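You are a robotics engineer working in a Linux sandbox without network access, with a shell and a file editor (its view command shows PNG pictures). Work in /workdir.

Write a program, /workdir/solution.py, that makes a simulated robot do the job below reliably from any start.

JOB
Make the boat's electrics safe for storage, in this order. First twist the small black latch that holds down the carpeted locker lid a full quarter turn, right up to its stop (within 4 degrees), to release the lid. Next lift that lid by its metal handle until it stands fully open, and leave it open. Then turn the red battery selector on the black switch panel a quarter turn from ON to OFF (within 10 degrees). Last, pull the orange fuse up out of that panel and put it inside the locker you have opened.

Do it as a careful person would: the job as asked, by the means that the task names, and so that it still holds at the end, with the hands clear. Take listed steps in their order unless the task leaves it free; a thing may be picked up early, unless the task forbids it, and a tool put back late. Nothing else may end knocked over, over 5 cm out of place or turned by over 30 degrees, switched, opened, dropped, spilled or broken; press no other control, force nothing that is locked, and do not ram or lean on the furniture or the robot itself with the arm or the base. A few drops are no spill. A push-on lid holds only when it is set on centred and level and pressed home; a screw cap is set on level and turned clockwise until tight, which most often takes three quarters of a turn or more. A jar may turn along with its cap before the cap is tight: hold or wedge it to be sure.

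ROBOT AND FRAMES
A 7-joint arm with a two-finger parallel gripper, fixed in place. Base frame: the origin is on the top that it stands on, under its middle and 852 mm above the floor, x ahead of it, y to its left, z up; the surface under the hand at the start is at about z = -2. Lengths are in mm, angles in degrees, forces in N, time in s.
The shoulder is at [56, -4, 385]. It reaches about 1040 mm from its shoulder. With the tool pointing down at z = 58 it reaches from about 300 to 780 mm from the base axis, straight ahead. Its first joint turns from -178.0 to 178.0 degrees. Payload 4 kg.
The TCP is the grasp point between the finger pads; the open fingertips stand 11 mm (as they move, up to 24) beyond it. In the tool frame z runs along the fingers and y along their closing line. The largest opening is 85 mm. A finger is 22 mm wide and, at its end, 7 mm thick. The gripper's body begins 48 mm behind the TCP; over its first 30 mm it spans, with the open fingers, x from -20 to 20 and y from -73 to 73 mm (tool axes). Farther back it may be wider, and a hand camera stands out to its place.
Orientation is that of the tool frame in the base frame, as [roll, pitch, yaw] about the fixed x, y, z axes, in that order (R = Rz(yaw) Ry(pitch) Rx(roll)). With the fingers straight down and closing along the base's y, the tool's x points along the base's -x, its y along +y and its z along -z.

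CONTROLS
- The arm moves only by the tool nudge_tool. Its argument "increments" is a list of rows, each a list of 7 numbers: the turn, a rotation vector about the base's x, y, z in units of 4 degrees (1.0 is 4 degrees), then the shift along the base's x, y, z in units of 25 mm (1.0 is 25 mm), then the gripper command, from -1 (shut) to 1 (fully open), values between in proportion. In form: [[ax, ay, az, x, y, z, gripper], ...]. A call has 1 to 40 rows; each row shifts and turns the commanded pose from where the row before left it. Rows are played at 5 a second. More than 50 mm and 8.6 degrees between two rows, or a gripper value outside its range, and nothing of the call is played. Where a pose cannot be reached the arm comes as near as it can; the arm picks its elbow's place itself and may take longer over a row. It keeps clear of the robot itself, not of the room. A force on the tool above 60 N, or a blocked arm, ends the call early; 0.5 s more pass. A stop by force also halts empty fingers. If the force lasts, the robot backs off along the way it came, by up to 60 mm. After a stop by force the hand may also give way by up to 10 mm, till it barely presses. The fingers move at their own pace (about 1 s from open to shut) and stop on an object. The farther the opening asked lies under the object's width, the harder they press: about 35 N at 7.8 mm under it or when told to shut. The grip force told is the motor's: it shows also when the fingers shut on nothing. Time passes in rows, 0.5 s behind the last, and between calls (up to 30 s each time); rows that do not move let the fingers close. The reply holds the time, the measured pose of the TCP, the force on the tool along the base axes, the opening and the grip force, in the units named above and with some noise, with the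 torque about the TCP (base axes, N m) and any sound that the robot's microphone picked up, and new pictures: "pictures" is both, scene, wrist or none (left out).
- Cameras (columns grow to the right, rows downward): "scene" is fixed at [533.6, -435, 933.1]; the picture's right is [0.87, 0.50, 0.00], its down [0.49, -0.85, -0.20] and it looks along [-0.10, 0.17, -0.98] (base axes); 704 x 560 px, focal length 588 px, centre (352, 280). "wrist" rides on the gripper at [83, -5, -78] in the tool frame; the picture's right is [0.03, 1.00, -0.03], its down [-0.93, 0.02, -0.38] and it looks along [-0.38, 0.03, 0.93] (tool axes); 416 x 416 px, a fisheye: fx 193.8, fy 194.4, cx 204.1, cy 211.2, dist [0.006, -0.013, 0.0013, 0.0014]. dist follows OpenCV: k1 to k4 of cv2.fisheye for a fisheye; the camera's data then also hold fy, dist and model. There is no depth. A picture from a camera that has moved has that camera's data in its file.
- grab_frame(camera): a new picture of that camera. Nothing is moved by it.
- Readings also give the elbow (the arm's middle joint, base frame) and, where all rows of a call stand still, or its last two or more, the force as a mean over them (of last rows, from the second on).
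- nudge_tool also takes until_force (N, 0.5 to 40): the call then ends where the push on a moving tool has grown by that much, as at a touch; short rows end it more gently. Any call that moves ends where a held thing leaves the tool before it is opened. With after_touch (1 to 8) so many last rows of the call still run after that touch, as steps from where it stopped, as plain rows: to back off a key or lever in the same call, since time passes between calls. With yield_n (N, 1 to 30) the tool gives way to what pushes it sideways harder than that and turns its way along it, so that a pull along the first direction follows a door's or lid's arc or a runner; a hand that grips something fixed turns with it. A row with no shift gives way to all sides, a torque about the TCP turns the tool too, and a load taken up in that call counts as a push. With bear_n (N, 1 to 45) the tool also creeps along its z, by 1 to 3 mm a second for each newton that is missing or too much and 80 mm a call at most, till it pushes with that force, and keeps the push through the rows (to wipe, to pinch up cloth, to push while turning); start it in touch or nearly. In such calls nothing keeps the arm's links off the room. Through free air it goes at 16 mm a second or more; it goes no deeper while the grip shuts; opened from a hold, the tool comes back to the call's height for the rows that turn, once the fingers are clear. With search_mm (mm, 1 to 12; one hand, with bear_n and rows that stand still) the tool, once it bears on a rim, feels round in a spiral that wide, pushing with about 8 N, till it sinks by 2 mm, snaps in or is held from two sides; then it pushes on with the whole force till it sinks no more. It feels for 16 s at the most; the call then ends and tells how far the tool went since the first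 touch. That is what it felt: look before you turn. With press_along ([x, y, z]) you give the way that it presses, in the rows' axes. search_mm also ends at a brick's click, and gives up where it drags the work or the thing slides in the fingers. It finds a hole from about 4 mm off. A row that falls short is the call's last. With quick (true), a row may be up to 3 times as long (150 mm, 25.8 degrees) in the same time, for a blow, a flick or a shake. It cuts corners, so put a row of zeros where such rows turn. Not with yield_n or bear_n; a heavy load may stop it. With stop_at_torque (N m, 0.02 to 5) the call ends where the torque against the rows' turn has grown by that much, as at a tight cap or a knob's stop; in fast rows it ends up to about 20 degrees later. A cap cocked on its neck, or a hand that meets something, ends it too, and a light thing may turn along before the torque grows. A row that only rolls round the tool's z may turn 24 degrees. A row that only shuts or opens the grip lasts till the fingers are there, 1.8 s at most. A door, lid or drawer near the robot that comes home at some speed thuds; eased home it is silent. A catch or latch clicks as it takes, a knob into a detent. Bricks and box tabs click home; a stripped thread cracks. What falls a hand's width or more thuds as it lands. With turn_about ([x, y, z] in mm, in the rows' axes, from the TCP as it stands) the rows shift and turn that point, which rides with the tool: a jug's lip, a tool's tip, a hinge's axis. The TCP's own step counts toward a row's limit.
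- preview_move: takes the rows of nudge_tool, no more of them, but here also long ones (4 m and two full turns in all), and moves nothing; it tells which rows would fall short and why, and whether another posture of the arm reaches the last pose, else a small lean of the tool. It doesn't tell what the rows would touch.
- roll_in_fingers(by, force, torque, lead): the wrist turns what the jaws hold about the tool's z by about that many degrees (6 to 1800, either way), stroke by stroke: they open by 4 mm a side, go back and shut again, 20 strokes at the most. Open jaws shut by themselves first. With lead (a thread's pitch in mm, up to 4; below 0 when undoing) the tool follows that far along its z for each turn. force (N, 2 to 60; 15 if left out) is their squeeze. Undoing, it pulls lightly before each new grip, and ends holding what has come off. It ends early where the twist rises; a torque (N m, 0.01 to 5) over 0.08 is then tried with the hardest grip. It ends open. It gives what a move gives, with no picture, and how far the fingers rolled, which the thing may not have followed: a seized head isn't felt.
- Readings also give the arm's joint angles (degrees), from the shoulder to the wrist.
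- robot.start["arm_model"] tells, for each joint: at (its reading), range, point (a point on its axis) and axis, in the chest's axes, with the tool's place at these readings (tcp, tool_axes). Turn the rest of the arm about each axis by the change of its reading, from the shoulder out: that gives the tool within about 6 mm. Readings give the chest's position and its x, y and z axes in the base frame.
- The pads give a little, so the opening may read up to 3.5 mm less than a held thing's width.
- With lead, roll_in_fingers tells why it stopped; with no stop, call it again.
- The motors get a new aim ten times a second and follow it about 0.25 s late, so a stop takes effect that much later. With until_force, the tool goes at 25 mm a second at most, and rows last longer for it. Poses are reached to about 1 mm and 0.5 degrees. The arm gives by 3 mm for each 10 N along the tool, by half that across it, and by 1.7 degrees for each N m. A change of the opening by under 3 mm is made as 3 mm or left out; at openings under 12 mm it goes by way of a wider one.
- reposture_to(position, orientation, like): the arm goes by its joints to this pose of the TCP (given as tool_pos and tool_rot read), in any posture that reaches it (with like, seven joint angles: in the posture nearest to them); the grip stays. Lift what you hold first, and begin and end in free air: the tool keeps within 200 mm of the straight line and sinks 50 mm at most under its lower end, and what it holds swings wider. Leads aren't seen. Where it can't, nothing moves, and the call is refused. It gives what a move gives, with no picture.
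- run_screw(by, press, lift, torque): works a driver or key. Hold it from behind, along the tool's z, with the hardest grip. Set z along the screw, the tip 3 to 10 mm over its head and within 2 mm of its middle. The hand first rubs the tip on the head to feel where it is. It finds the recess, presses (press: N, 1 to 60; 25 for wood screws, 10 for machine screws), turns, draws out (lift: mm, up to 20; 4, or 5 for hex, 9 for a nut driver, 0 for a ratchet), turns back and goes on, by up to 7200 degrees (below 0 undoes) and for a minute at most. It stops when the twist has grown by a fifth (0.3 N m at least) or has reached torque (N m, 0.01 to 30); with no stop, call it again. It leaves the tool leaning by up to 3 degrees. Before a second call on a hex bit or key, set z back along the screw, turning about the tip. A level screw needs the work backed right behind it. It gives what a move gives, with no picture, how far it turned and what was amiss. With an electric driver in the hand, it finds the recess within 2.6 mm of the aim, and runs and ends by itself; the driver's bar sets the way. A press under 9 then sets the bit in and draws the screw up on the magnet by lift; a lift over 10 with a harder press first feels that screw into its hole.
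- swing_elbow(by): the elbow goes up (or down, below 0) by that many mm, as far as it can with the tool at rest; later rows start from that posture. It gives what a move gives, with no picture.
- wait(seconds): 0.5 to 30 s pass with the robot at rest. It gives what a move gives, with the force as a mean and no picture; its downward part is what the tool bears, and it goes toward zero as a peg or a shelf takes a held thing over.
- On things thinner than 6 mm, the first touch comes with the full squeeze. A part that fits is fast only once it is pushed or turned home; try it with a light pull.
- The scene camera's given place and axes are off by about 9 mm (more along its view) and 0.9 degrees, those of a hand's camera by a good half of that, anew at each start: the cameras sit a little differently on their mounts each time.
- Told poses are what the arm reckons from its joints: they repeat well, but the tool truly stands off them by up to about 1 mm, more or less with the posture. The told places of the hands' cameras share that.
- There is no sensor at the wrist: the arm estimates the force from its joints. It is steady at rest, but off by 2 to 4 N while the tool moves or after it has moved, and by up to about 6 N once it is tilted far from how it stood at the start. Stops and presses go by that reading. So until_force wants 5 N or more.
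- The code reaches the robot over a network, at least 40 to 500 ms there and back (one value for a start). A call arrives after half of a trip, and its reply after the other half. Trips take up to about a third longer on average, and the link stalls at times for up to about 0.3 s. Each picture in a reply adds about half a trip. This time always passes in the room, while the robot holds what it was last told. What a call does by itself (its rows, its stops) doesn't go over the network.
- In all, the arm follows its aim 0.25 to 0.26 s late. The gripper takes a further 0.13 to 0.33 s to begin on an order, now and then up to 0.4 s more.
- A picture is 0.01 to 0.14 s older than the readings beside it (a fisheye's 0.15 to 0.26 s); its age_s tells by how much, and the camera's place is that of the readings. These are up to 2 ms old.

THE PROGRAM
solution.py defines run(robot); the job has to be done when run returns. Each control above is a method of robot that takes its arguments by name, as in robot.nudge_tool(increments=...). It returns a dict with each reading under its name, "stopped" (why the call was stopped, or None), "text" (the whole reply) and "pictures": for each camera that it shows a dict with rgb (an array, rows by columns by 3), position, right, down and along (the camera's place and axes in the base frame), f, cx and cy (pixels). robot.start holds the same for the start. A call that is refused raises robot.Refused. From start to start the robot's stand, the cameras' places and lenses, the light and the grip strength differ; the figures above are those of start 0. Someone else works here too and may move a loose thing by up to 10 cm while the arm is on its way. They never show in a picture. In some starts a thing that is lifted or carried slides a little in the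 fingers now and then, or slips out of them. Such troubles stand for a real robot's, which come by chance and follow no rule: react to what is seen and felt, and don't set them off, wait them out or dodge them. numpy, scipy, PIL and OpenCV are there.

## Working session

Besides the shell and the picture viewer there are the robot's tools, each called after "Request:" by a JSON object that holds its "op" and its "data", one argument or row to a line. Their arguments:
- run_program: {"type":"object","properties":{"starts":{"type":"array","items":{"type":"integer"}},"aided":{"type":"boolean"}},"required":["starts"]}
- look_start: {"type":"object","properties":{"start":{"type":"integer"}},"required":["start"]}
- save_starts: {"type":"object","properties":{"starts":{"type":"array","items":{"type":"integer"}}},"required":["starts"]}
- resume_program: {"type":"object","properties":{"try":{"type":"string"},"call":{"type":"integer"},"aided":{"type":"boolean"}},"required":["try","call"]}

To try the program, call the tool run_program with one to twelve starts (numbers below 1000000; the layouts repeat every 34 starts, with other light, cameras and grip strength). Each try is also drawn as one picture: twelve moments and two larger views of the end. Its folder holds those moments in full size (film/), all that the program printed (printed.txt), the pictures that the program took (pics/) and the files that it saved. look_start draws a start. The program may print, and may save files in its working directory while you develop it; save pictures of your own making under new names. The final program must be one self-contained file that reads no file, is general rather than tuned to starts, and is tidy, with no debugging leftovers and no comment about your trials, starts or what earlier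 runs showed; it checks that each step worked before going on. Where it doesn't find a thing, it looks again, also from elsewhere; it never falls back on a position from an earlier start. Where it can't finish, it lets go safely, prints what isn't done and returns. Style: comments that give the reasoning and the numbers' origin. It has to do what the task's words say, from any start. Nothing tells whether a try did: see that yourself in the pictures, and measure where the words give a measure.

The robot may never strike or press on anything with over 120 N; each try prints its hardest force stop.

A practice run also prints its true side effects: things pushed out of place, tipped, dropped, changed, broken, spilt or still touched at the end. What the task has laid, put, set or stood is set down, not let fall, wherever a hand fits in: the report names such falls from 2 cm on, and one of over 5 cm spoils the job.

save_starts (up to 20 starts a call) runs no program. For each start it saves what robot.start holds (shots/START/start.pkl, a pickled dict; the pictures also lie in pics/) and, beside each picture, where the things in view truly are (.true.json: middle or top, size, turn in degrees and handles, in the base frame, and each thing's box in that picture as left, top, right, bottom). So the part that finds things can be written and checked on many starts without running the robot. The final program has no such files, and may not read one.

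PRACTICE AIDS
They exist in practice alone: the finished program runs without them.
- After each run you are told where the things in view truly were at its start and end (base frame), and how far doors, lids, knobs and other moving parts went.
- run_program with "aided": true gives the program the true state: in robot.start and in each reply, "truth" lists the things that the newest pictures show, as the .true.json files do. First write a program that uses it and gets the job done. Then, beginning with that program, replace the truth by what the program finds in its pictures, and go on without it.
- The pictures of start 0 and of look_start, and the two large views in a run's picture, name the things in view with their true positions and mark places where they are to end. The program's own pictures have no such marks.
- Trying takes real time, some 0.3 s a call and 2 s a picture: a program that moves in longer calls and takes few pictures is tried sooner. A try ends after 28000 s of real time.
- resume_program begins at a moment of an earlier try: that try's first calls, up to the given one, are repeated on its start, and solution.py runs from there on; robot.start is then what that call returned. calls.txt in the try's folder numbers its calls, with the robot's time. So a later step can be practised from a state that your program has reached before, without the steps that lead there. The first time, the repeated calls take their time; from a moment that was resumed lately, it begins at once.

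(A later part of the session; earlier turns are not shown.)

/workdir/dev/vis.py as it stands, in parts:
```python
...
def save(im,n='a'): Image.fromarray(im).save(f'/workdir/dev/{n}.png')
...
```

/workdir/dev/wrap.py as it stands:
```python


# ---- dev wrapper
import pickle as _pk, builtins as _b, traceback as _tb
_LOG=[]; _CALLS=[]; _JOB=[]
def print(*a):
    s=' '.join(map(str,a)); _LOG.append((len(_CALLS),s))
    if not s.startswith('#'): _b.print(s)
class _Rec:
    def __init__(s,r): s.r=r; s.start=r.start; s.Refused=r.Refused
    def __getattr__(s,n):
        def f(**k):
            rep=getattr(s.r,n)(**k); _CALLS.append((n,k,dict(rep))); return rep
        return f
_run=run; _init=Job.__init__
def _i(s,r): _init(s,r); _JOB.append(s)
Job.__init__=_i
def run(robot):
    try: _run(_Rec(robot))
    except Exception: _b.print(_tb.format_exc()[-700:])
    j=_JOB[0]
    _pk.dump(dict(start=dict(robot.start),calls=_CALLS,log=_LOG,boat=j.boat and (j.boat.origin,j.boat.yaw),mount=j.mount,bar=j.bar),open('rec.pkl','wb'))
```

View /workdir/dev/a.png

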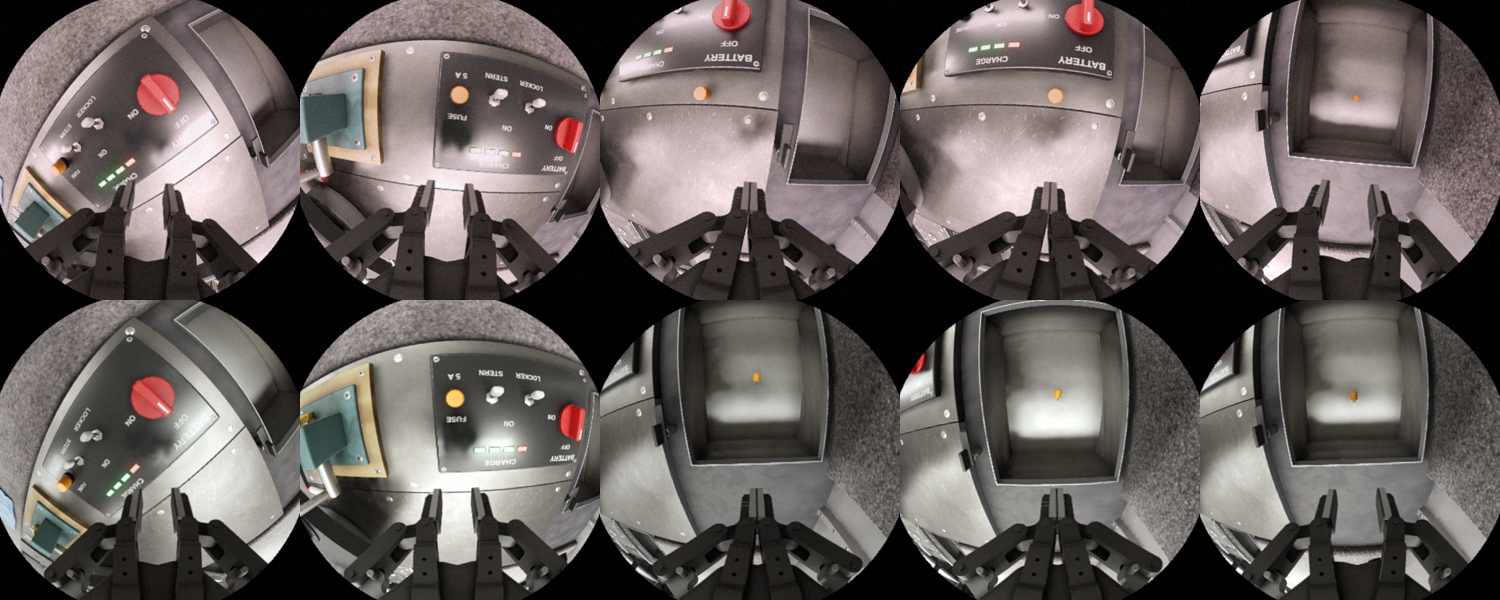

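Request:
{"op": "run_program", "data": {
  "starts": [829953,658232,492208,556478,337411,541239,437350,320797,980017,112419,187924,272084]
}}

```text
start 829953: the program ran to its end; ended at 238 s after 145 calls; force stops 0; side effects: none; picture: runs/033_start829953/film.png
truly, at the start (base frame, mm): locker latch middle [452.0, -288.0, 7.0], turned to 0.0 degrees (shut 0.0, open 90.0); deck locker lid middle [588.0, -309.0, -11.0], turned to -0.0 degrees (shut 0.0, open 100.0); battery switch middle [505.0, -110.0, 18.0], turned to 90.0 degrees (shut 0.0, open 90.0); orange fuse middle [408.0, 14.0, 22.0], turned 136.0 degrees; stern lamp switch middle [439.0, -10.0, 25.0], turned to -0.0 degrees (shut 0.0, open 36.0); rivet setter lever middle [187.0, 112.0, 163.0], turned to -0.0 degrees (shut 0.0, open 45.0); locker lamp switch middle [472.0, -41.0, 25.0], turned to -0.0 degrees (shut 0.0, open 36.0); spent mandrel middle [247.0, 175.0, 17.0], turned 137.0 degrees; mandrel tray middle [236.0, 163.0, 20.0], turned 140.0 degrees
truly, at the end (base frame, mm): locker latch middle [452.0, -276.0, 7.0], turned to 90.0 degrees (shut 0.0, open 90.0); deck locker lid middle [676.0, -396.0, 106.0], turned to 100.0 degrees (shut 0.0, open 100.0); battery switch middle [505.0, -110.0, 18.0], turned to -0.0 degrees (shut 0.0, open 90.0); orange fuse middle [550.0, -349.0, -164.0], turned -140.0 degrees; lidded deck locker top [589.0, -311.0, -172.0], turned 136.0 degrees; locker lamp switch middle [472.0, -41.0, 25.0], turned to -0.0 degrees (shut 0.0, open 36.0); stern lamp switch middle [439.0, -10.0, 25.0], turned to -0.0 degrees (shut 0.0, open 36.0)
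truly, parts that move: locker latch turns from 0 (shut) to 90 (open) degrees: 0 at the start, 0 to 90 on the way, 90 at the end; deck locker lid turns from 0 (shut) to 100 (open) degrees: -0 at the start, -0 to 100 on the way, 100 at the end; battery switch turns from 0 (shut) to 90 (open) degrees: 90 at the start, 0 to 90 on the way, -0 at the end; stern lamp switch turns from 0 (shut) to 36 (open) degrees: -0 at the start, -0 to -0 on the way, -0 at the end; rivet setter lever turns from 0 (shut) to 45 (open) degrees: -0 at the start, -0 to -0 on the way, -0 at the end; locker lamp switch turns from 0 (shut) to 36 (open) degrees: -0 at the start, -0 to -0 on the way, -0 at the end; port upper drawer slides from 0 (shut) to 200 (open) mm: 0 at the start, 0 to 0 on the way, 0 at the end
Done: latch released, lid open, battery off, fuse in the locker.

start 658232: the program ran to its end; ended at 227 s after 117 calls; force stops 0; side effects: none; picture: runs/033_start658232/film.png
truly, at the start (base frame, mm): locker latch middle [355.0, 468.0, 14.0], turned to 0.0 degrees (shut 0.0, open 90.0); deck locker lid middle [390.0, 601.0, -3.0], turned to -0.0 degrees (shut 0.0, open 100.0); battery switch middle [183.0, 540.0, 26.0], turned to 90.0 degrees (shut 0.0, open 90.0); orange fuse middle [50.0, 456.0, 30.0], turned -140.0 degrees; rivet setter lever middle [-71.0, 246.0, 171.0], turned to -0.0 degrees (shut 0.0, open 45.0); locker lamp switch middle [112.0, 513.0, 33.0], turned to -0.0 degrees (shut 0.0, open 36.0); stern lamp switch middle [77.0, 485.0, 33.0], turned to -0.0 degrees (shut 0.0, open 36.0)
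truly, at the end (base frame, mm): locker latch middle [343.0, 469.0, 14.0], turned to 90.0 degrees (shut 0.0, open 90.0); deck locker lid middle [485.0, 680.0, 113.0], turned to 100.0 degrees (shut 0.0, open 100.0); battery switch middle [183.0, 540.0, 26.0], turned to -0.0 degrees (shut 0.0, open 90.0); orange fuse middle [421.0, 566.0, -153.0], turned -97.0 degrees; lidded deck locker top [392.0, 602.0, -165.0], turned -140.0 degrees; locker lamp switch middle [112.0, 513.0, 33.0], turned to -0.0 degrees (shut 0.0, open 36.0); stern lamp switch middle [77.0, 485.0, 33.0], turned to -0.0 degrees (shut 0.0, open 36.0)
truly, parts that move: locker latch turns from 0 (shut) to 90 (open) degrees: 0 at the start, 0 to 90 on the way, 90 at the end; deck locker lid turns from 0 (shut) to 100 (open) degrees: -0 at the start, -0 to 100 on the way, 100 at the end; battery switch turns from 0 (shut) to 90 (open) degrees: 90 at the start, 0 to 90 on the way, -0 at the end; rivet setter lever turns from 0 (shut) to 45 (open) degrees: -0 at the start, -0 to -0 on the way, -0 at the end; locker lamp switch turns from 0 (shut) to 36 (open) degrees: -0 at the start, -0 to -0 on the way, -0 at the end; stern lamp switch turns from 0 (shut) to 36 (open) degrees: -0 at the start, -0 to -0 on the way, -0 at the end; port upper drawer slides from 0 (shut) to 200 (open) mm: 39 at the start, 39 to 39 on the way, 39 at the end
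Done: latch released, lid open, battery off, fuse in the locker.

start 492208: the program ran to its end; ended at 209 s after 117 calls; force stops 0; side effects: none; picture: runs/033_start492208/film.png
truly, at the start (base frame, mm): locker latch middle [433.0, -314.0, 11.0], turned to 0.0 degrees (shut 0.0, open 90.0); deck locker lid middle [568.0, -341.0, -6.0], turned to -0.0 degrees (shut 0.0, open 100.0); battery switch middle [495.0, -138.0, 22.0], turned to 90.0 degrees (shut 0.0, open 90.0); orange fuse middle [403.0, -10.0, 26.0], turned 133.0 degrees; rivet setter lever middle [187.0, 99.0, 167.0], turned to -0.0 degrees (shut 0.0, open 45.0); stern lamp switch middle [434.0, -35.0, 30.0], turned to -0.0 degrees (shut 0.0, open 36.0); locker lamp switch middle [465.0, -68.0, 30.0], turned to -0.0 degrees (shut 0.0, open 36.0); mandrel tray middle [233.0, 154.0, 24.0], turned 143.0 degrees
truly, at the end (base frame, mm): locker latch middle [434.0, -301.0, 11.0], turned to 90.0 degrees (shut 0.0, open 90.0); deck locker lid middle [652.0, -431.0, 110.0], turned to 100.0 degrees (shut 0.0, open 100.0); battery switch middle [495.0, -138.0, 22.0], turned to -0.0 degrees (shut 0.0, open 90.0); orange fuse middle [534.0, -373.0, -156.0], turned -157.0 degrees; lidded deck locker top [569.0, -342.0, -168.0], turned 133.0 degrees; locker lamp switch middle [465.0, -68.0, 30.0], turned to -0.0 degrees (shut 0.0, open 36.0); stern lamp switch middle [434.0, -35.0, 30.0], turned to -0.0 degrees (shut 0.0, open 36.0)
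truly, parts that move: locker latch turns from 0 (shut) to 90 (open) degrees: 0 at the start, 0 to 90 on the way, 90 at the end; deck locker lid turns from 0 (shut) to 100 (open) degrees: -0 at the start, -0 to 100 on the way, 100 at the end; battery switch turns from 0 (shut) to 90 (open) degrees: 90 at the start, -0 to 90 on the way, -0 at the end; rivet setter lever turns from 0 (shut) to 45 (open) degrees: -0 at the start, -0 to -0 on the way, -0 at the end; stern lamp switch turns from 0 (shut) to 36 (open) degrees: -0 at the start, -0 to -0 on the way, -0 at the end; locker lamp switch turns from 0 (shut) to 36 (open) degrees: -0 at the start, -0 to -0 on the way, -0 at the end
Done: latch released, lid open, battery off, fuse in the locker.

start 556478: the program ran to its end; ended at 201 s after 116 calls; force stops 0; side effects: none; picture: runs/033_start556478/film.png
truly, at the start (base frame, mm): locker latch middle [459.0, -363.0, 7.0], turned to 0.0 degrees (shut 0.0, open 90.0); deck locker lid middle [593.0, -393.0, -11.0], turned to -0.0 degrees (shut 0.0, open 100.0); battery switch middle [524.0, -189.0, 18.0], turned to 90.0 degrees (shut 0.0, open 90.0); orange fuse middle [435.0, -59.0, 22.0], turned 132.0 degrees
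truly, at the end (base frame, mm): locker latch middle [459.0, -351.0, 7.0], turned to 90.0 degrees (shut 0.0, open 90.0); deck locker lid middle [675.0, -485.0, 106.0], turned to 100.0 degrees (shut 0.0, open 100.0); battery switch middle [524.0, -189.0, 18.0], turned to -0.0 degrees (shut 0.0, open 90.0); orange fuse middle [558.0, -424.0, -160.0], turned -116.0 degrees; lidded deck locker top [594.0, -395.0, -172.0], turned 132.0 degrees; locker lamp switch middle [495.0, -118.0, 25.0], turned to -0.0 degrees (shut 0.0, open 36.0); stern lamp switch middle [465.0, -85.0, 25.0], turned to -0.0 degrees (shut 0.0, open 36.0)
truly, parts that move: locker latch turns from 0 (shut) to 90 (open) degrees: 0 at the start, 0 to 90 on the way, 90 at the end; deck locker lid turns from 0 (shut) to 100 (open) degrees: -0 at the start, -0 to 100 on the way, 100 at the end; battery switch turns from 0 (shut) to 90 (open) degrees: 90 at the start, -0 to 90 on the way, -0 at the end; rivet setter lever turns from 0 (shut) to 45 (open) degrees: -0 at the start, -0 to -0 on the way, -0 at the end; stern lamp switch turns from 0 (shut) to 36 (open) degrees: -0 at the start, -0 to -0 on the way, -0 at the end; locker lamp switch turns from 0 (shut) to 36 (open) degrees: -0 at the start, -0 to -0 on the way, -0 at the end
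Done: latch released, lid open, battery off, fuse in the locker.

start 337411: the program ran to its end; ended at 200 s after 116 calls; force stops 0; side effects: none; picture: runs/033_start337411/film.png
truly, at the start (base frame, mm): locker latch middle [312.0, 457.0, 11.0], turned to 0.0 degrees (shut 0.0, open 90.0); deck locker lid middle [339.0, 592.0, -7.0], turned to -0.0 degrees (shut 0.0, open 100.0); battery switch middle [136.0, 518.0, 22.0], turned to 90.0 degrees (shut 0.0, open 90.0); orange fuse middle [8.0, 426.0, 26.0], turned -137.0 degrees
truly, at the end (base frame, mm): locker latch middle [299.0, 457.0, 11.0], turned to 90.0 degrees (shut 0.0, open 90.0); deck locker lid middle [429.0, 676.0, 110.0], turned to 100.0 degrees (shut 0.0, open 100.0); battery switch middle [136.0, 518.0, 22.0], turned to -0.0 degrees (shut 0.0, open 90.0); orange fuse middle [371.0, 557.0, -156.0], turned -47.0 degrees; lidded deck locker top [340.0, 592.0, -168.0], turned -137.0 degrees; locker lamp switch middle [66.0, 488.0, 29.0], turned to -0.0 degrees (shut 0.0, open 36.0); stern lamp switch middle [33.0, 457.0, 29.0], turned to -0.0 degrees (shut 0.0, open 36.0)
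truly, parts that move: locker latch turns from 0 (shut) to 90 (open) degrees: 0 at the start, 0 to 90 on the way, 90 at the end; deck locker lid turns from 0 (shut) to 100 (open) degrees: -0 at the start, -0 to 100 on the way, 100 at the end; battery switch turns from 0 (shut) to 90 (open) degrees: 90 at the start, -0 to 90 on the way, -0 at the end; rivet setter lever turns from 0 (shut) to 45 (open) degrees: -0 at the start, -0 to -0 on the way, -0 at the end; locker lamp switch turns from 0 (shut) to 36 (open) degrees: -0 at the start, -0 to -0 on the way, -0 at the end; stern lamp switch turns from 0 (shut) to 36 (open) degrees: -0 at the start, -0 to -0 on the way, -0 at the end
Done: latch released, lid open, battery off, fuse in the locker.

start 541239: the program ran to its end; ended at 248 s after 144 calls; force stops 0; side effects: none; picture: runs/033_start541239/film.png
truly, at the start (base frame, mm): locker latch middle [294.0, 504.0, 8.0], turned to 0.0 degrees (shut 0.0, open 90.0); deck locker lid middle [313.0, 640.0, -10.0], turned to -0.0 degrees (shut 0.0, open 100.0); battery switch middle [115.0, 554.0, 19.0], turned to 90.0 degrees (shut 0.0, open 90.0); orange fuse middle [-7.0, 455.0, 23.0], turned -133.0 degrees; locker lamp switch middle [47.0, 519.0, 26.0], turned to -0.0 degrees (shut 0.0, open 36.0); rivet setter lever middle [-101.0, 232.0, 164.0], turned to -0.0 degrees (shut 0.0, open 45.0); stern lamp switch middle [16.0, 487.0, 26.0], turned to -0.0 degrees (shut 0.0, open 36.0)
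truly, at the end (base frame, mm): locker latch middle [282.0, 504.0, 8.0], turned to 90.0 degrees (shut 0.0, open 90.0); deck locker lid middle [397.0, 730.0, 107.0], turned to 100.0 degrees (shut 0.0, open 100.0); battery switch middle [115.0, 554.0, 19.0], turned to 0.0 degrees (shut 0.0, open 90.0); orange fuse middle [341.0, 617.0, -163.0], turned 47.0 degrees; lidded deck locker top [314.0, 641.0, -171.0], turned -133.0 degrees; locker lamp switch middle [47.0, 519.0, 26.0], turned to -0.0 degrees (shut 0.0, open 36.0); stern lamp switch middle [16.0, 487.0, 26.0], turned to -0.0 degrees (shut 0.0, open 36.0)
truly, parts that move: locker latch turns from 0 (shut) to 90 (open) degrees: 0 at the start, 0 to 90 on the way, 90 at the end; deck locker lid turns from 0 (shut) to 100 (open) degrees: -0 at the start, -0 to 100 on the way, 100 at the end; battery switch turns from 0 (shut) to 90 (open) degrees: 90 at the start, -0 to 90 on the way, 0 at the end; locker lamp switch turns from 0 (shut) to 36 (open) degrees: -0 at the start, -0 to -0 on the way, -0 at the end; rivet setter lever turns from 0 (shut) to 45 (open) degrees: -0 at the start, -0 to -0 on the way, -0 at the end; stern lamp switch turns from 0 (shut) to 36 (open) degrees: -0 at the start, -0 to -0 on the way, -0 at the end
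Done: latch released, lid open, battery off, fuse in the locker.

start 437350: the program ran to its end; ended at 205 s after 117 calls; force stops 0; side effects: none; picture: runs/033_start437350/film.png
truly, at the start (base frame, mm): locker latch middle [305.0, 496.0, 11.0], turned to 0.0 degrees (shut 0.0, open 90.0); deck locker lid middle [320.0, 633.0, -7.0], turned to -0.0 degrees (shut 0.0, open 100.0); battery switch middle [124.0, 542.0, 22.0], turned to 90.0 degrees (shut 0.0, open 90.0); orange fuse middle [5.0, 440.0, 26.0], turned -132.0 degrees; stern lamp switch middle [27.0, 472.0, 29.0], turned to -0.0 degrees (shut 0.0, open 36.0); locker lamp switch middle [57.0, 506.0, 29.0], turned to -0.0 degrees (shut 0.0, open 36.0); rivet setter lever middle [-84.0, 215.0, 167.0], turned to -0.0 degrees (shut 0.0, open 45.0); mandrel tray middle [-134.0, 257.0, 24.0], turned -132.0 degrees
truly, at the end (base frame, mm): locker latch middle [293.0, 496.0, 11.0], turned to 90.0 degrees (shut 0.0, open 90.0); deck locker lid middle [403.0, 724.0, 110.0], turned to 100.0 degrees (shut 0.0, open 100.0); battery switch middle [124.0, 542.0, 22.0], turned to -0.0 degrees (shut 0.0, open 90.0); orange fuse middle [354.0, 603.0, -156.0], turned -42.0 degrees; lidded deck locker top [321.0, 634.0, -168.0], turned -132.0 degrees; locker lamp switch middle [57.0, 506.0, 29.0], turned to -0.0 degrees (shut 0.0, open 36.0); stern lamp switch middle [27.0, 472.0, 29.0], turned to -0.0 degrees (shut 0.0, open 36.0)
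truly, parts that move: locker latch turns from 0 (shut) to 90 (open) degrees: 0 at the start, 0 to 90 on the way, 90 at the end; deck locker lid turns from 0 (shut) to 100 (open) degrees: -0 at the start, -0 to 100 on the way, 100 at the end; battery switch turns from 0 (shut) to 90 (open) degrees: 90 at the start, -0 to 90 on the way, -0 at the end; stern lamp switch turns from 0 (shut) to 36 (open) degrees: -0 at the start, -0 to -0 on the way, -0 at the end; locker lamp switch turns from 0 (shut) to 36 (open) degrees: -0 at the start, -0 to -0 on the way, -0 at the end; rivet setter lever turns from 0 (shut) to 45 (open) degrees: -0 at the start, -0 to -0 on the way, -0 at the end
Done: latch released, lid open, battery off, fuse in the locker.

start 320797: the program ran to its end; ended at 221 s after 99 calls; force stops 0; side effects: locker lid is still touched; picture: runs/033_start320797/film.png
truly, at the start (base frame, mm): locker latch middle [306.0, 460.0, 9.0], turned to 0.0 degrees (shut 0.0, open 90.0); deck locker lid middle [337.0, 594.0, -8.0], turned to -0.0 degrees (shut 0.0, open 100.0); battery switch middle [132.0, 528.0, 20.0], turned to 90.0 degrees (shut 0.0, open 90.0); orange fuse middle [1.0, 440.0, 24.0], turned -139.0 degrees; locker lamp switch middle [61.0, 500.0, 28.0], turned to -0.0 degrees (shut 0.0, open 36.0)
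truly, at the end (base frame, mm): locker latch middle [293.0, 461.0, 9.0], turned to 90.0 degrees (shut 0.0, open 90.0); deck locker lid middle [430.0, 676.0, 108.0], turned to 100.0 degrees (shut 0.0, open 100.0); battery switch middle [132.0, 528.0, 20.0], turned to 90.0 degrees (shut 0.0, open 90.0); orange fuse middle [1.0, 440.0, 24.0], turned -139.0 degrees; lidded deck locker top [338.0, 595.0, -170.0], turned -139.0 degrees; locker lamp switch middle [61.0, 500.0, 28.0], turned to -0.0 degrees (shut 0.0, open 36.0); stern lamp switch middle [27.0, 470.0, 28.0], turned to -0.0 degrees (shut 0.0, open 36.0)
truly, parts that move: locker latch turns from 0 (shut) to 90 (open) degrees: 0 at the start, 0 to 90 on the way, 90 at the end; deck locker lid turns from 0 (shut) to 100 (open) degrees: -0 at the start, -0 to 100 on the way, 100 at the end; battery switch turns from 0 (shut) to 90 (open) degrees: 90 at the start, 90 to 90 on the way, 90 at the end; locker lamp switch turns from 0 (shut) to 36 (open) degrees: -0 at the start, -0 to -0 on the way, -0 at the end; stern lamp switch turns from 0 (shut) to 36 (open) degrees: -0 at the start, -0 to -0 on the way, -0 at the end; rivet setter lever turns from 0 (shut) to 45 (open) degrees: -0 at the start, -0 to -0 on the way, -0 at the end
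Stopped: row 1 steps farther than a row can; nothing moved. Not done: open the lid; turn the battery selector off; put the fuse in the locker.

start 980017: the program ran to its end; ended at 213 s after 117 calls; force stops 0; side effects: none; picture: runs/033_start980017/film.png
truly, at the start (base frame, mm): locker latch middle [554.0, 181.0, 6.0], turned to 0.0 degrees (shut 0.0, open 90.0); deck locker lid middle [659.0, 270.0, -12.0], turned to -0.0 degrees (shut 0.0, open 100.0); battery switch middle [454.0, 338.0, 17.0], turned to 90.0 degrees (shut 0.0, open 90.0); orange fuse middle [297.0, 345.0, 21.0], turned -175.0 degrees; locker lamp switch middle [381.0, 357.0, 24.0], turned to -0.0 degrees (shut 0.0, open 36.0); stern lamp switch middle [336.0, 354.0, 24.0], turned to -0.0 degrees (shut 0.0, open 36.0); rivet setter lever middle [78.0, 243.0, 162.0], turned to -0.0 degrees (shut 0.0, open 45.0)
truly, at the end (base frame, mm): locker latch middle [545.0, 189.0, 6.0], turned to 90.0 degrees (shut 0.0, open 90.0); deck locker lid middle [782.0, 280.0, 105.0], turned to 100.0 degrees (shut 0.0, open 100.0); battery switch middle [454.0, 338.0, 17.0], turned to -0.0 degrees (shut 0.0, open 90.0); orange fuse middle [664.0, 224.0, -161.0], turned -104.0 degrees; lidded deck locker top [661.0, 269.0, -173.0], turned -175.0 degrees; locker lamp switch middle [381.0, 357.0, 24.0], turned to -0.0 degrees (shut 0.0, open 36.0); stern lamp switch middle [336.0, 354.0, 24.0], turned to -0.0 degrees (shut 0.0, open 36.0)
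truly, parts that move: locker latch turns from 0 (shut) to 90 (open) degrees: 0 at the start, 0 to 90 on the way, 90 at the end; deck locker lid turns from 0 (shut) to 100 (open) degrees: -0 at the start, -0 to 100 on the way, 100 at the end; battery switch turns from 0 (shut) to 90 (open) degrees: 90 at the start, -0 to 90 on the way, -0 at the end; locker lamp switch turns from 0 (shut) to 36 (open) degrees: -0 at the start, -0 to -0 on the way, -0 at the end; stern lamp switch turns from 0 (shut) to 36 (open) degrees: -0 at the start, -0 to -0 on the way, -0 at the end; rivet setter lever turns from 0 (shut) to 45 (open) degrees: -0 at the start, -0 to -0 on the way, -0 at the end
Done: latch released, lid open, battery off, fuse in the locker.

start 112419: the program ran to its end; ended at 204 s after 117 calls; force stops 0; side effects: none; picture: runs/033_start112419/film.png
truly, at the start (base frame, mm): locker latch middle [443.0, -335.0, 8.0], turned to 0.0 degrees (shut 0.0, open 90.0); deck locker lid middle [578.0, -363.0, -9.0], turned to -0.0 degrees (shut 0.0, open 100.0); battery switch middle [507.0, -159.0, 19.0], turned to 90.0 degrees (shut 0.0, open 90.0); orange fuse middle [417.0, -30.0, 23.0], turned 132.0 degrees; locker lamp switch middle [477.0, -89.0, 27.0], turned to -0.0 degrees (shut 0.0, open 36.0); stern lamp switch middle [447.0, -56.0, 27.0], turned to -0.0 degrees (shut 0.0, open 36.0)
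truly, at the end (base frame, mm): locker latch middle [444.0, -322.0, 8.0], turned to 90.0 degrees (shut 0.0, open 90.0); deck locker lid middle [661.0, -454.0, 107.0], turned to 100.0 degrees (shut 0.0, open 100.0); battery switch middle [507.0, -159.0, 19.0], turned to -0.0 degrees (shut 0.0, open 90.0); orange fuse middle [545.0, -395.0, -159.0], turned -138.0 degrees; lidded deck locker top [579.0, -364.0, -171.0], turned 132.0 degrees; locker lamp switch middle [477.0, -89.0, 27.0], turned to -0.0 degrees (shut 0.0, open 36.0); stern lamp switch middle [447.0, -56.0, 27.0], turned to -0.0 degrees (shut 0.0, open 36.0)
truly, parts that move: locker latch turns from 0 (shut) to 90 (open) degrees: 0 at the start, 0 to 90 on the way, 90 at the end; deck locker lid turns from 0 (shut) to 100 (open) degrees: -0 at the start, -0 to 100 on the way, 100 at the end; battery switch turns from 0 (shut) to 90 (open) degrees: 90 at the start, -0 to 90 on the way, -0 at the end; locker lamp switch turns from 0 (shut) to 36 (open) degrees: -0 at the start, -0 to -0 on the way, -0 at the end; stern lamp switch turns from 0 (shut) to 36 (open) degrees: -0 at the start, -0 to -0 on the way, -0 at the end; rivet setter lever turns from 0 (shut) to 45 (open) degrees: -0 at the start, -0 to -0 on the way, -0 at the end
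Done: latch released, lid open, battery off, fuse in the locker.

start 187924: the program ran to its end; ended at 208 s after 121 calls; force stops 0; side effects: none; picture: runs/033_start187924/film.png
truly, at the start (base frame, mm): locker latch middle [464.0, -247.0, 11.0], turned to 0.0 degrees (shut 0.0, open 90.0); deck locker lid middle [601.0, -259.0, -7.0], turned to -0.0 degrees (shut 0.0, open 100.0); battery switch middle [505.0, -65.0, 22.0], turned to 90.0 degrees (shut 0.0, open 90.0); orange fuse middle [400.0, 51.0, 26.0], turned 139.0 degrees; locker lamp switch middle [467.0, 1.0, 29.0], turned to -0.0 degrees (shut 0.0, open 36.0); stern lamp switch middle [433.0, 30.0, 29.0], turned to -0.0 degrees (shut 0.0, open 36.0); rivet setter lever middle [173.0, 135.0, 167.0], turned to -0.0 degrees (shut 0.0, open 45.0)
truly, at the end (base frame, mm): locker latch middle [463.0, -235.0, 11.0], turned to 90.0 degrees (shut 0.0, open 90.0); deck locker lid middle [694.0, -339.0, 110.0], turned to 100.0 degrees (shut 0.0, open 100.0); battery switch middle [505.0, -65.0, 22.0], turned to -0.0 degrees (shut 0.0, open 90.0); orange fuse middle [570.0, -296.0, -156.0], turned -130.0 degrees; lidded deck locker top [602.0, -260.0, -168.0], turned 139.0 degrees; locker lamp switch middle [467.0, 1.0, 29.0], turned to -0.0 degrees (shut 0.0, open 36.0)
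truly, parts that move: locker latch turns from 0 (shut) to 90 (open) degrees: 0 at the start, 0 to 90 on the way, 90 at the end; deck locker lid turns from 0 (shut) to 100 (open) degrees: -0 at the start, -0 to 100 on the way, 100 at the end; battery switch turns from 0 (shut) to 90 (open) degrees: 90 at the start, 0 to 90 on the way, -0 at the end; locker lamp switch turns from 0 (shut) to 36 (open) degrees: -0 at the start, -0 to -0 on the way, -0 at the end; stern lamp switch turns from 0 (shut) to 36 (open) degrees: -0 at the start, -0 to -0 on the way, -0 at the end; rivet setter lever turns from 0 (shut) to 45 (open) degrees: -0 at the start, -0 to -0 on the way, -0 at the end; port upper drawer slides from 0 (shut) to 200 (open) mm: 39.5 at the start, 39.5 to 39.5 on the way, 39.5 at the end
Done: latch released, lid open, battery off, fuse in the locker.

start 272084: the program ran to its end; ended at 199 s after 117 calls; force stops 0; side effects: none; picture: runs/033_start272084/film.png
truly, at the start (base frame, mm): locker latch middle [508.0, -253.0, 11.0], turned to 0.0 degrees (shut 0.0, open 90.0); deck locker lid middle [646.0, -260.0, -6.0], turned to -0.0 degrees (shut 0.0, open 100.0); battery switch middle [542.0, -70.0, 22.0], turned to 90.0 degrees (shut 0.0, open 90.0); orange fuse middle [433.0, 42.0, 26.0], turned 142.0 degrees; rivet setter lever middle [203.0, 117.0, 167.0], turned to -0.0 degrees (shut 0.0, open 45.0); stern lamp switch middle [466.0, 22.0, 30.0], turned to -0.0 degrees (shut 0.0, open 36.0); locker lamp switch middle [502.0, -6.0, 30.0], turned to -0.0 degrees (shut 0.0, open 36.0); mandrel tray middle [245.0, 181.0, 24.0], turned 146.0 degrees
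truly, at the end (base frame, mm): locker latch middle [507.0, -241.0, 11.0], turned to 90.0 degrees (shut 0.0, open 90.0); deck locker lid middle [742.0, -336.0, 110.0], turned to 100.0 degrees (shut 0.0, open 100.0); battery switch middle [542.0, -70.0, 22.0], turned to -0.0 degrees (shut 0.0, open 90.0); orange fuse middle [617.0, -296.0, -156.0], turned -147.0 degrees; lidded deck locker top [647.0, -261.0, -168.0], turned 142.0 degrees; locker lamp switch middle [502.0, -6.0, 30.0], turned to -0.0 degrees (shut 0.0, open 36.0); stern lamp switch middle [466.0, 22.0, 30.0], turned to -0.0 degrees (shut 0.0, open 36.0)
truly, parts that move: locker latch turns from 0 (shut) to 90 (open) degrees: 0 at the start, 0 to 90 on the way, 90 at the end; deck locker lid turns from 0 (shut) to 100 (open) degrees: -0 at the start, -0 to 100 on the way, 100 at the end; battery switch turns from 0 (shut) to 90 (open) degrees: 90 at the start, -0 to 90 on the way, -0 at the end; rivet setter lever turns from 0 (shut) to 45 (open) degrees: -0 at the start, -0 to -0 on the way, -0 at the end; stern lamp switch turns from 0 (shut) to 36 (open) degrees: -0 at the start, -0 to -0 on the way, -0 at the end; locker lamp switch turns from 0 (shut) to 36 (open) degrees: -0 at the start, -0 to -0 on the way, -0 at the end
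Done: latch released, lid open, battery off, fuse in the locker.
```

View /workdir/runs/033_start320797/film.png

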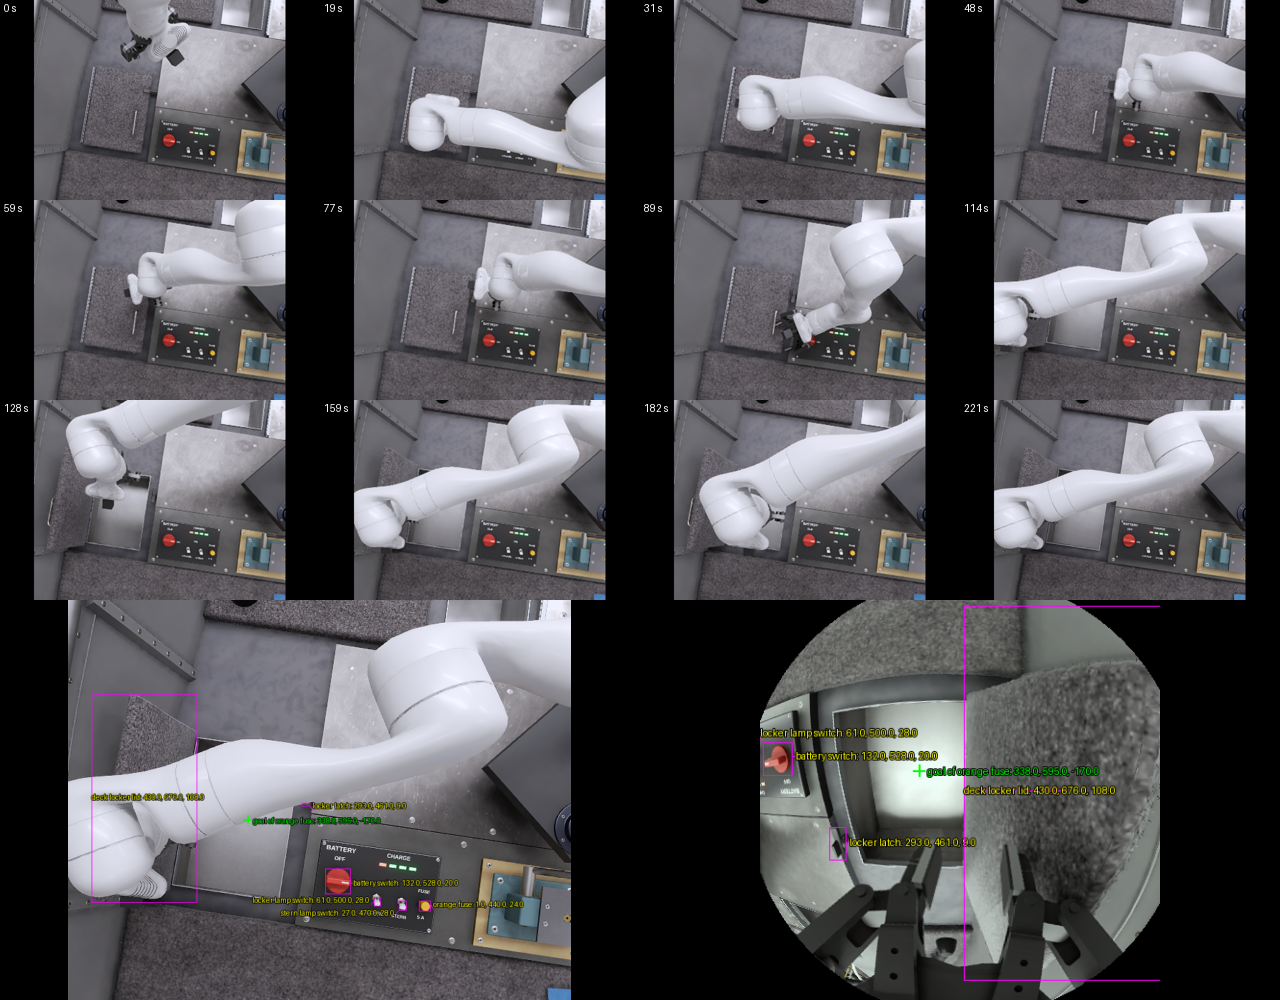

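```bash
cd /workdir; cp solution.py dev/final_v1.py; awk '{printf "%s:%s ",$1,$2}' runs/033_start320797/calls.txt; echo; ls runs/033_start320797/pics | grep png | tr '\n' ' '; cat dev/main.py dev/wrap.py > solution.py; cat dev/calls.py dev/rep.py
```

```text
1:2.3 2:4.4 3:5.2 4:7.8 5:8.9 6:9.8 7:11.5 8:12.4 9:13.3 10:19.3 11:20.1 12:21.0 13:22.1 14:25.4 15:26.3 16:27.2 17:30.8 18:32.4 19:33.9 20:37.7 21:39.0 22:40.0 23:43.3 24:44.2 25:45.0 26:48.4 27:49.3 28:50.2 29:51.5 30:53.0 31:53.8 32:55.7 33:57.3 34:59.3 35:61.2 36:63.1 37:64.8 38:65.7 39:66.5 40:67.4 41:68.2 42:70.0 43:71.0 44:72.3 45:73.2 46:74.0 47:77.4 48:78.3 49:79.1 50:81.5 51:84.0 52:86.8 53:89.2 54:100.8 55:106.4 56:108.7 57:114.2 58:115.7 59:117.1 60:118.8 61:121.0 62:122.4 63:123.7 64:124.6 65:125.5 66:126.4 67:127.3 68:128.1 69:130.1 70:133.3 71:135.9 72:138.4 73:150.6 74:156.1 75:158.8 76:160.0 77:164.1 78:166.4 79:172.1 80:174.8 81:176.4 82:178.8 83:181.7 84:183.1 85:184.5 86:185.4 87:186.6 88:187.4 89:188.3 90:189.2 91:190.8 92:194.4 93:197.2 94:199.6 95:211.2 96:216.7 97:219.4 98:220.9 
000_scene.png 000_wrist.png 003_wrist.png 007_wrist.png 011_wrist.png 015_wrist.png 020_wrist.png 032_wrist.png 036_wrist.png 058_wrist.png 062_wrist.png 083_wrist.png 087_wrist.png 111_wrist.png 115_wrist.png import sys; sys.path.insert(0,'/workdir/dev')
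from rep import *
R=load('/workdir/runs/'+sys.argv[1]); T=R['T'] or R['B']
i0=[i for i,s in R['log'] if s.startswith('#'+sys.argv[2])][0]
for i in range(i0+int(sys.argv[3]),min(len(R['calls']),i0+int(sys.argv[4]))):
    n,k,r=R['calls'][i]; f=lib.truth(r).get('orange fuse') if 'truth' in r else None
    print(i,len(k['increments']),T.local(np.array(r['tool_pos'])),np.array(r['contact_force'])@T.axes,r['gripper_width'],r['grasp_force'],f and (T.local(np.array(f['centre'])).round().tolist(),f['tilt']),(r['stopped'] or '')[:75])
import sys,glob,pickle; sys.path.insert(0,'/workdir/dev')
import lib,numpy as np
from main import Frame,heading,wrap
np.set_printoptions(precision=1,suppress=True,linewidth=170)
def load(d):
    R=pickle.load(open(d+'/rec.pkl','rb')); R['T']=None
    if 'truth' in R['start']:
        o,a,u=lib.frame(lib.truth(R['start'])); R['T']=Frame(o,heading(a))
    R['B']=R['boat'] and Frame(*R['boat']); return R
if __name__=='__main__':
  for d in sorted(glob.glob(f'/workdir/runs/{sys.argv[1]}*')):
    R=load(d); T=R['T']; print('==',d[14:],len(R['calls']),R['calls'][-1][2]['t'])
    if T and R['B']: print('frame err',T.local(R['B'].origin),round(wrap(R['B'].yaw-T.yaw),2))
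    print(' | '.join(s[1:] for i,s in R['log'] if len(sys.argv)<3 or s[1:].split()[0] in sys.argv[2:]))
```

Request:
{"op": "run_program", "data": {
  "starts": [320797]
}}

```text
start 320797: the program ran to its end; ended at 201 s after 116 calls; force stops 0; side effects: none; picture: runs/034_start320797/film.png
truly, at the start (base frame, mm): locker latch middle [306.0, 460.0, 9.0], turned to 0.0 degrees (shut 0.0, open 90.0); deck locker lid middle [337.0, 594.0, -8.0], turned to -0.0 degrees (shut 0.0, open 100.0); battery switch middle [132.0, 528.0, 20.0], turned to 90.0 degrees (shut 0.0, open 90.0); orange fuse middle [1.0, 440.0, 24.0], turned -139.0 degrees; locker lamp switch middle [61.0, 500.0, 28.0], turned to -0.0 degrees (shut 0.0, open 36.0)
truly, at the end (base frame, mm): locker latch middle [293.0, 461.0, 9.0], turned to 90.0 degrees (shut 0.0, open 90.0); deck locker lid middle [430.0, 676.0, 108.0], turned to 100.0 degrees (shut 0.0, open 100.0); battery switch middle [132.0, 528.0, 20.0], turned to -0.0 degrees (shut 0.0, open 90.0); orange fuse middle [368.0, 560.0, -158.0], turned -49.0 degrees; lidded deck locker top [338.0, 595.0, -170.0], turned -139.0 degrees; locker lamp switch middle [61.0, 500.0, 28.0], turned to -0.0 degrees (shut 0.0, open 36.0); stern lamp switch middle [27.0, 470.0, 28.0], turned to -0.0 degrees (shut 0.0, open 36.0)
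truly, parts that move: locker latch turns from 0 (shut) to 90 (open) degrees: 0 at the start, 0 to 90 on the way, 90 at the end; deck locker lid turns from 0 (shut) to 100 (open) degrees: -0 at the start, -0 to 100 on the way, 100 at the end; battery switch turns from 0 (shut) to 90 (open) degrees: 90 at the start, -0 to 90 on the way, -0 at the end; locker lamp switch turns from 0 (shut) to 36 (open) degrees: -0 at the start, -0 to -0 on the way, -0 at the end; stern lamp switch turns from 0 (shut) to 36 (open) degrees: -0 at the start, -0 to -0 on the way, -0 at the end; rivet setter lever turns from 0 (shut) to 45 (open) degrees: -0 at the start, -0 to -0 on the way, -0 at the end
Done: latch released, lid open, battery off, fuse in the locker.
```

```bash
cd /workdir; python dev/rep.py 034; python - <<'E'
from PIL import Image
import glob
f=['runs/033_start320797/pics/083_wrist.png','runs/033_start320797/pics/087_wrist.png',sorted(glob.glob('runs/034_start320797/pics/08*_wrist.png'))[0]]
im=Image.new('RGB',(520*3,520))
for i,k in enumerate(f): im.paste(Image.open(k).resize((520,520),Image.BICUBIC),(520*i,0))
im.save('dev/a.png')
E
for r in 019 020 021 022 023 024; do python dev/rep.py $r locker 2>/dev/null | paste - - | cut -c1-110; done
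```

```text
== 034_start320797 116 201.2
cal [ 0.1  0.1 -0.1 -0.4  7.1  3. ] 420 420 | lid 0.25 0.73 [ 41.  179.8  32. ] | latch 0.58 [-80.  230.3   0. ] 0.8 | tw 22 21.6 6.1 -0.31 3 28 | tw 43 42.5 6.1 -0.06 2 28 | tw 64 63.6 6.1 -0.17 4 28 | tw 82 81.9 6.1 -0.19 3 28 | tw 85 84.7 6.1 -0.25 2 28 | tw 88 88.0 6.1 -0.25 4 29 | tw 91 90.2 6.1 -0.67 4 29 | tw 94 90.8 6.8 -0.88 4 29 | latch 0.67 [-80.3 230.8   0. ] 89.2 | hook [ 93.  104.6] | seat 5 100.7 | seat 6 100.8 | locker 0.53 [  0.2 109.3 -18. ] | sel 0.6 [ 85.2 308.6   0. ] 0.0 | tw 21 20.6 10.8 -0.06 3 29 | tw 42 41.8 10.8 -0.01 2 28 | tw 63 62.6 10.8 -0.15 3 29 | tw 82 82.0 10.8 -0.14 4 29 | tw 85 85.0 10.8 0.0 4 29 | tw 88 88.0 10.8 0.02 4 29 | tw 91 89.2 11.2 -0.38 3 29 | sel 0.53 [ 86.1 308.5   0. ] 90.0 | fuse 85 [array([105.4, 464.3,  30.2])] | put [105.4 464.3  47.9] -90 True [ -45.  109. -104.] | fuse 85 [array([ -43.8,  109.2, -149.3])] | one: latch released, lid open, battery off, fuse in the locker.
== 019_start1 146 395.6	frame err [-2.5  1.2 -0.6] -0.11
	
== 020_start10 115 216.2	locker 0.54 [ -0.8 109.5 -18. ]
== 020_start11 145 230.2	locker 0.66 [ -0.8 109.  -18. ]
== 020_start13 135 214.7	locker 0.62 [ -0.5 109.5 -18. ]
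== 020_start14 116 220.4	locker 0.58 [ -0.2 109.5 -18. ]
== 020_start15 115 213.2	locker 0.36 [  0.2 110.3 -18. ]
== 020_start16 115 235.0	locker 0.42 [  0.7 108.5 -18. ]
== 020_start17 116 197.6	locker 0.44 [ -0.5 109.5 -18. ]
== 020_start18 116 214.7	locker 0.45 [ -0.5 109.8 -18. ]
== 020_start19 116 195.3	locker 0.5 [ -0.5 109.5 -18. ]
== 020_start4 129 236.6	locker 0.63 [  0.8 107.  -18. ]
== 020_start6 116 192.6	locker 0.4 [ -1.5 109.7 -18. ]
== 020_start8 116 192.9	locker 0.61 [  0.5 109.  -18. ]
== 021_start11 49 75.9	frame err [ 1.2  1.9 -0.8] 0.2
	== 021_start13 49 79.4
frame err [ 0.2  1.1 -0.4] 0.15	
== 021_start4 49 82.3	frame err [ 1.3  2.2 -0.2] 0.33
	== 021_start7 49 75.8
frame err [-0.1  0.6 -0.1] 0.16	
== 022_start21 122 215.7	locker 0.63 [  0.  109.7 -18. ]
== 022_start22 123 202.3	locker 0.33 [ -0.2 110.5 -18. ]
== 022_start23 121 194.7	locker 0.62 [  0.2 109.5 -18. ]
== 022_start24 122 251.7	locker 0.46 [ -0.2 110.2 -18. ]
== 022_start25 122 217.8	locker 0.54 [ -1.  110.2 -18. ]
== 022_start26 147 281.4	locker 0.5 [ -0.5 109.7 -18. ]
== 022_start27 121 196.5	locker 0.65 [  0.  108.8 -18. ]
== 022_start28 180 254.1	locker 0.36 [  1.8 108.8 -18. ]
== 022_start41 122 195.3	locker 0.64 [ -0.5 109.5 -18. ]
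== 022_start47 122 225.2	locker 0.49 [ -0.3 109.2 -18. ]
== 022_start75 122 226.7	locker 0.36 [ -0.7 110.5 -18. ]
== 022_start81 122 198.2	locker 0.55 [  0.5 108.7 -18. ]
== 024_start26 117 228.9	locker 0.52 [ -1.  110.2 -18. ]
== 024_start28 117 191.5	locker 0.4 [  0.7 109.5 -18. ]
== 024_start29 143 244.2	locker 0.61 [  0.3 109.5 -18. ]
== 024_start31 116 207.1	locker 0.33 [ -1.  109.8 -18. ]
== 024_start32 145 253.8	locker 0.57 [ -0.  109.3 -18. ]
== 024_start33 116 217.8	locker 0.58 [ -0.5 109.8 -18. ]
```

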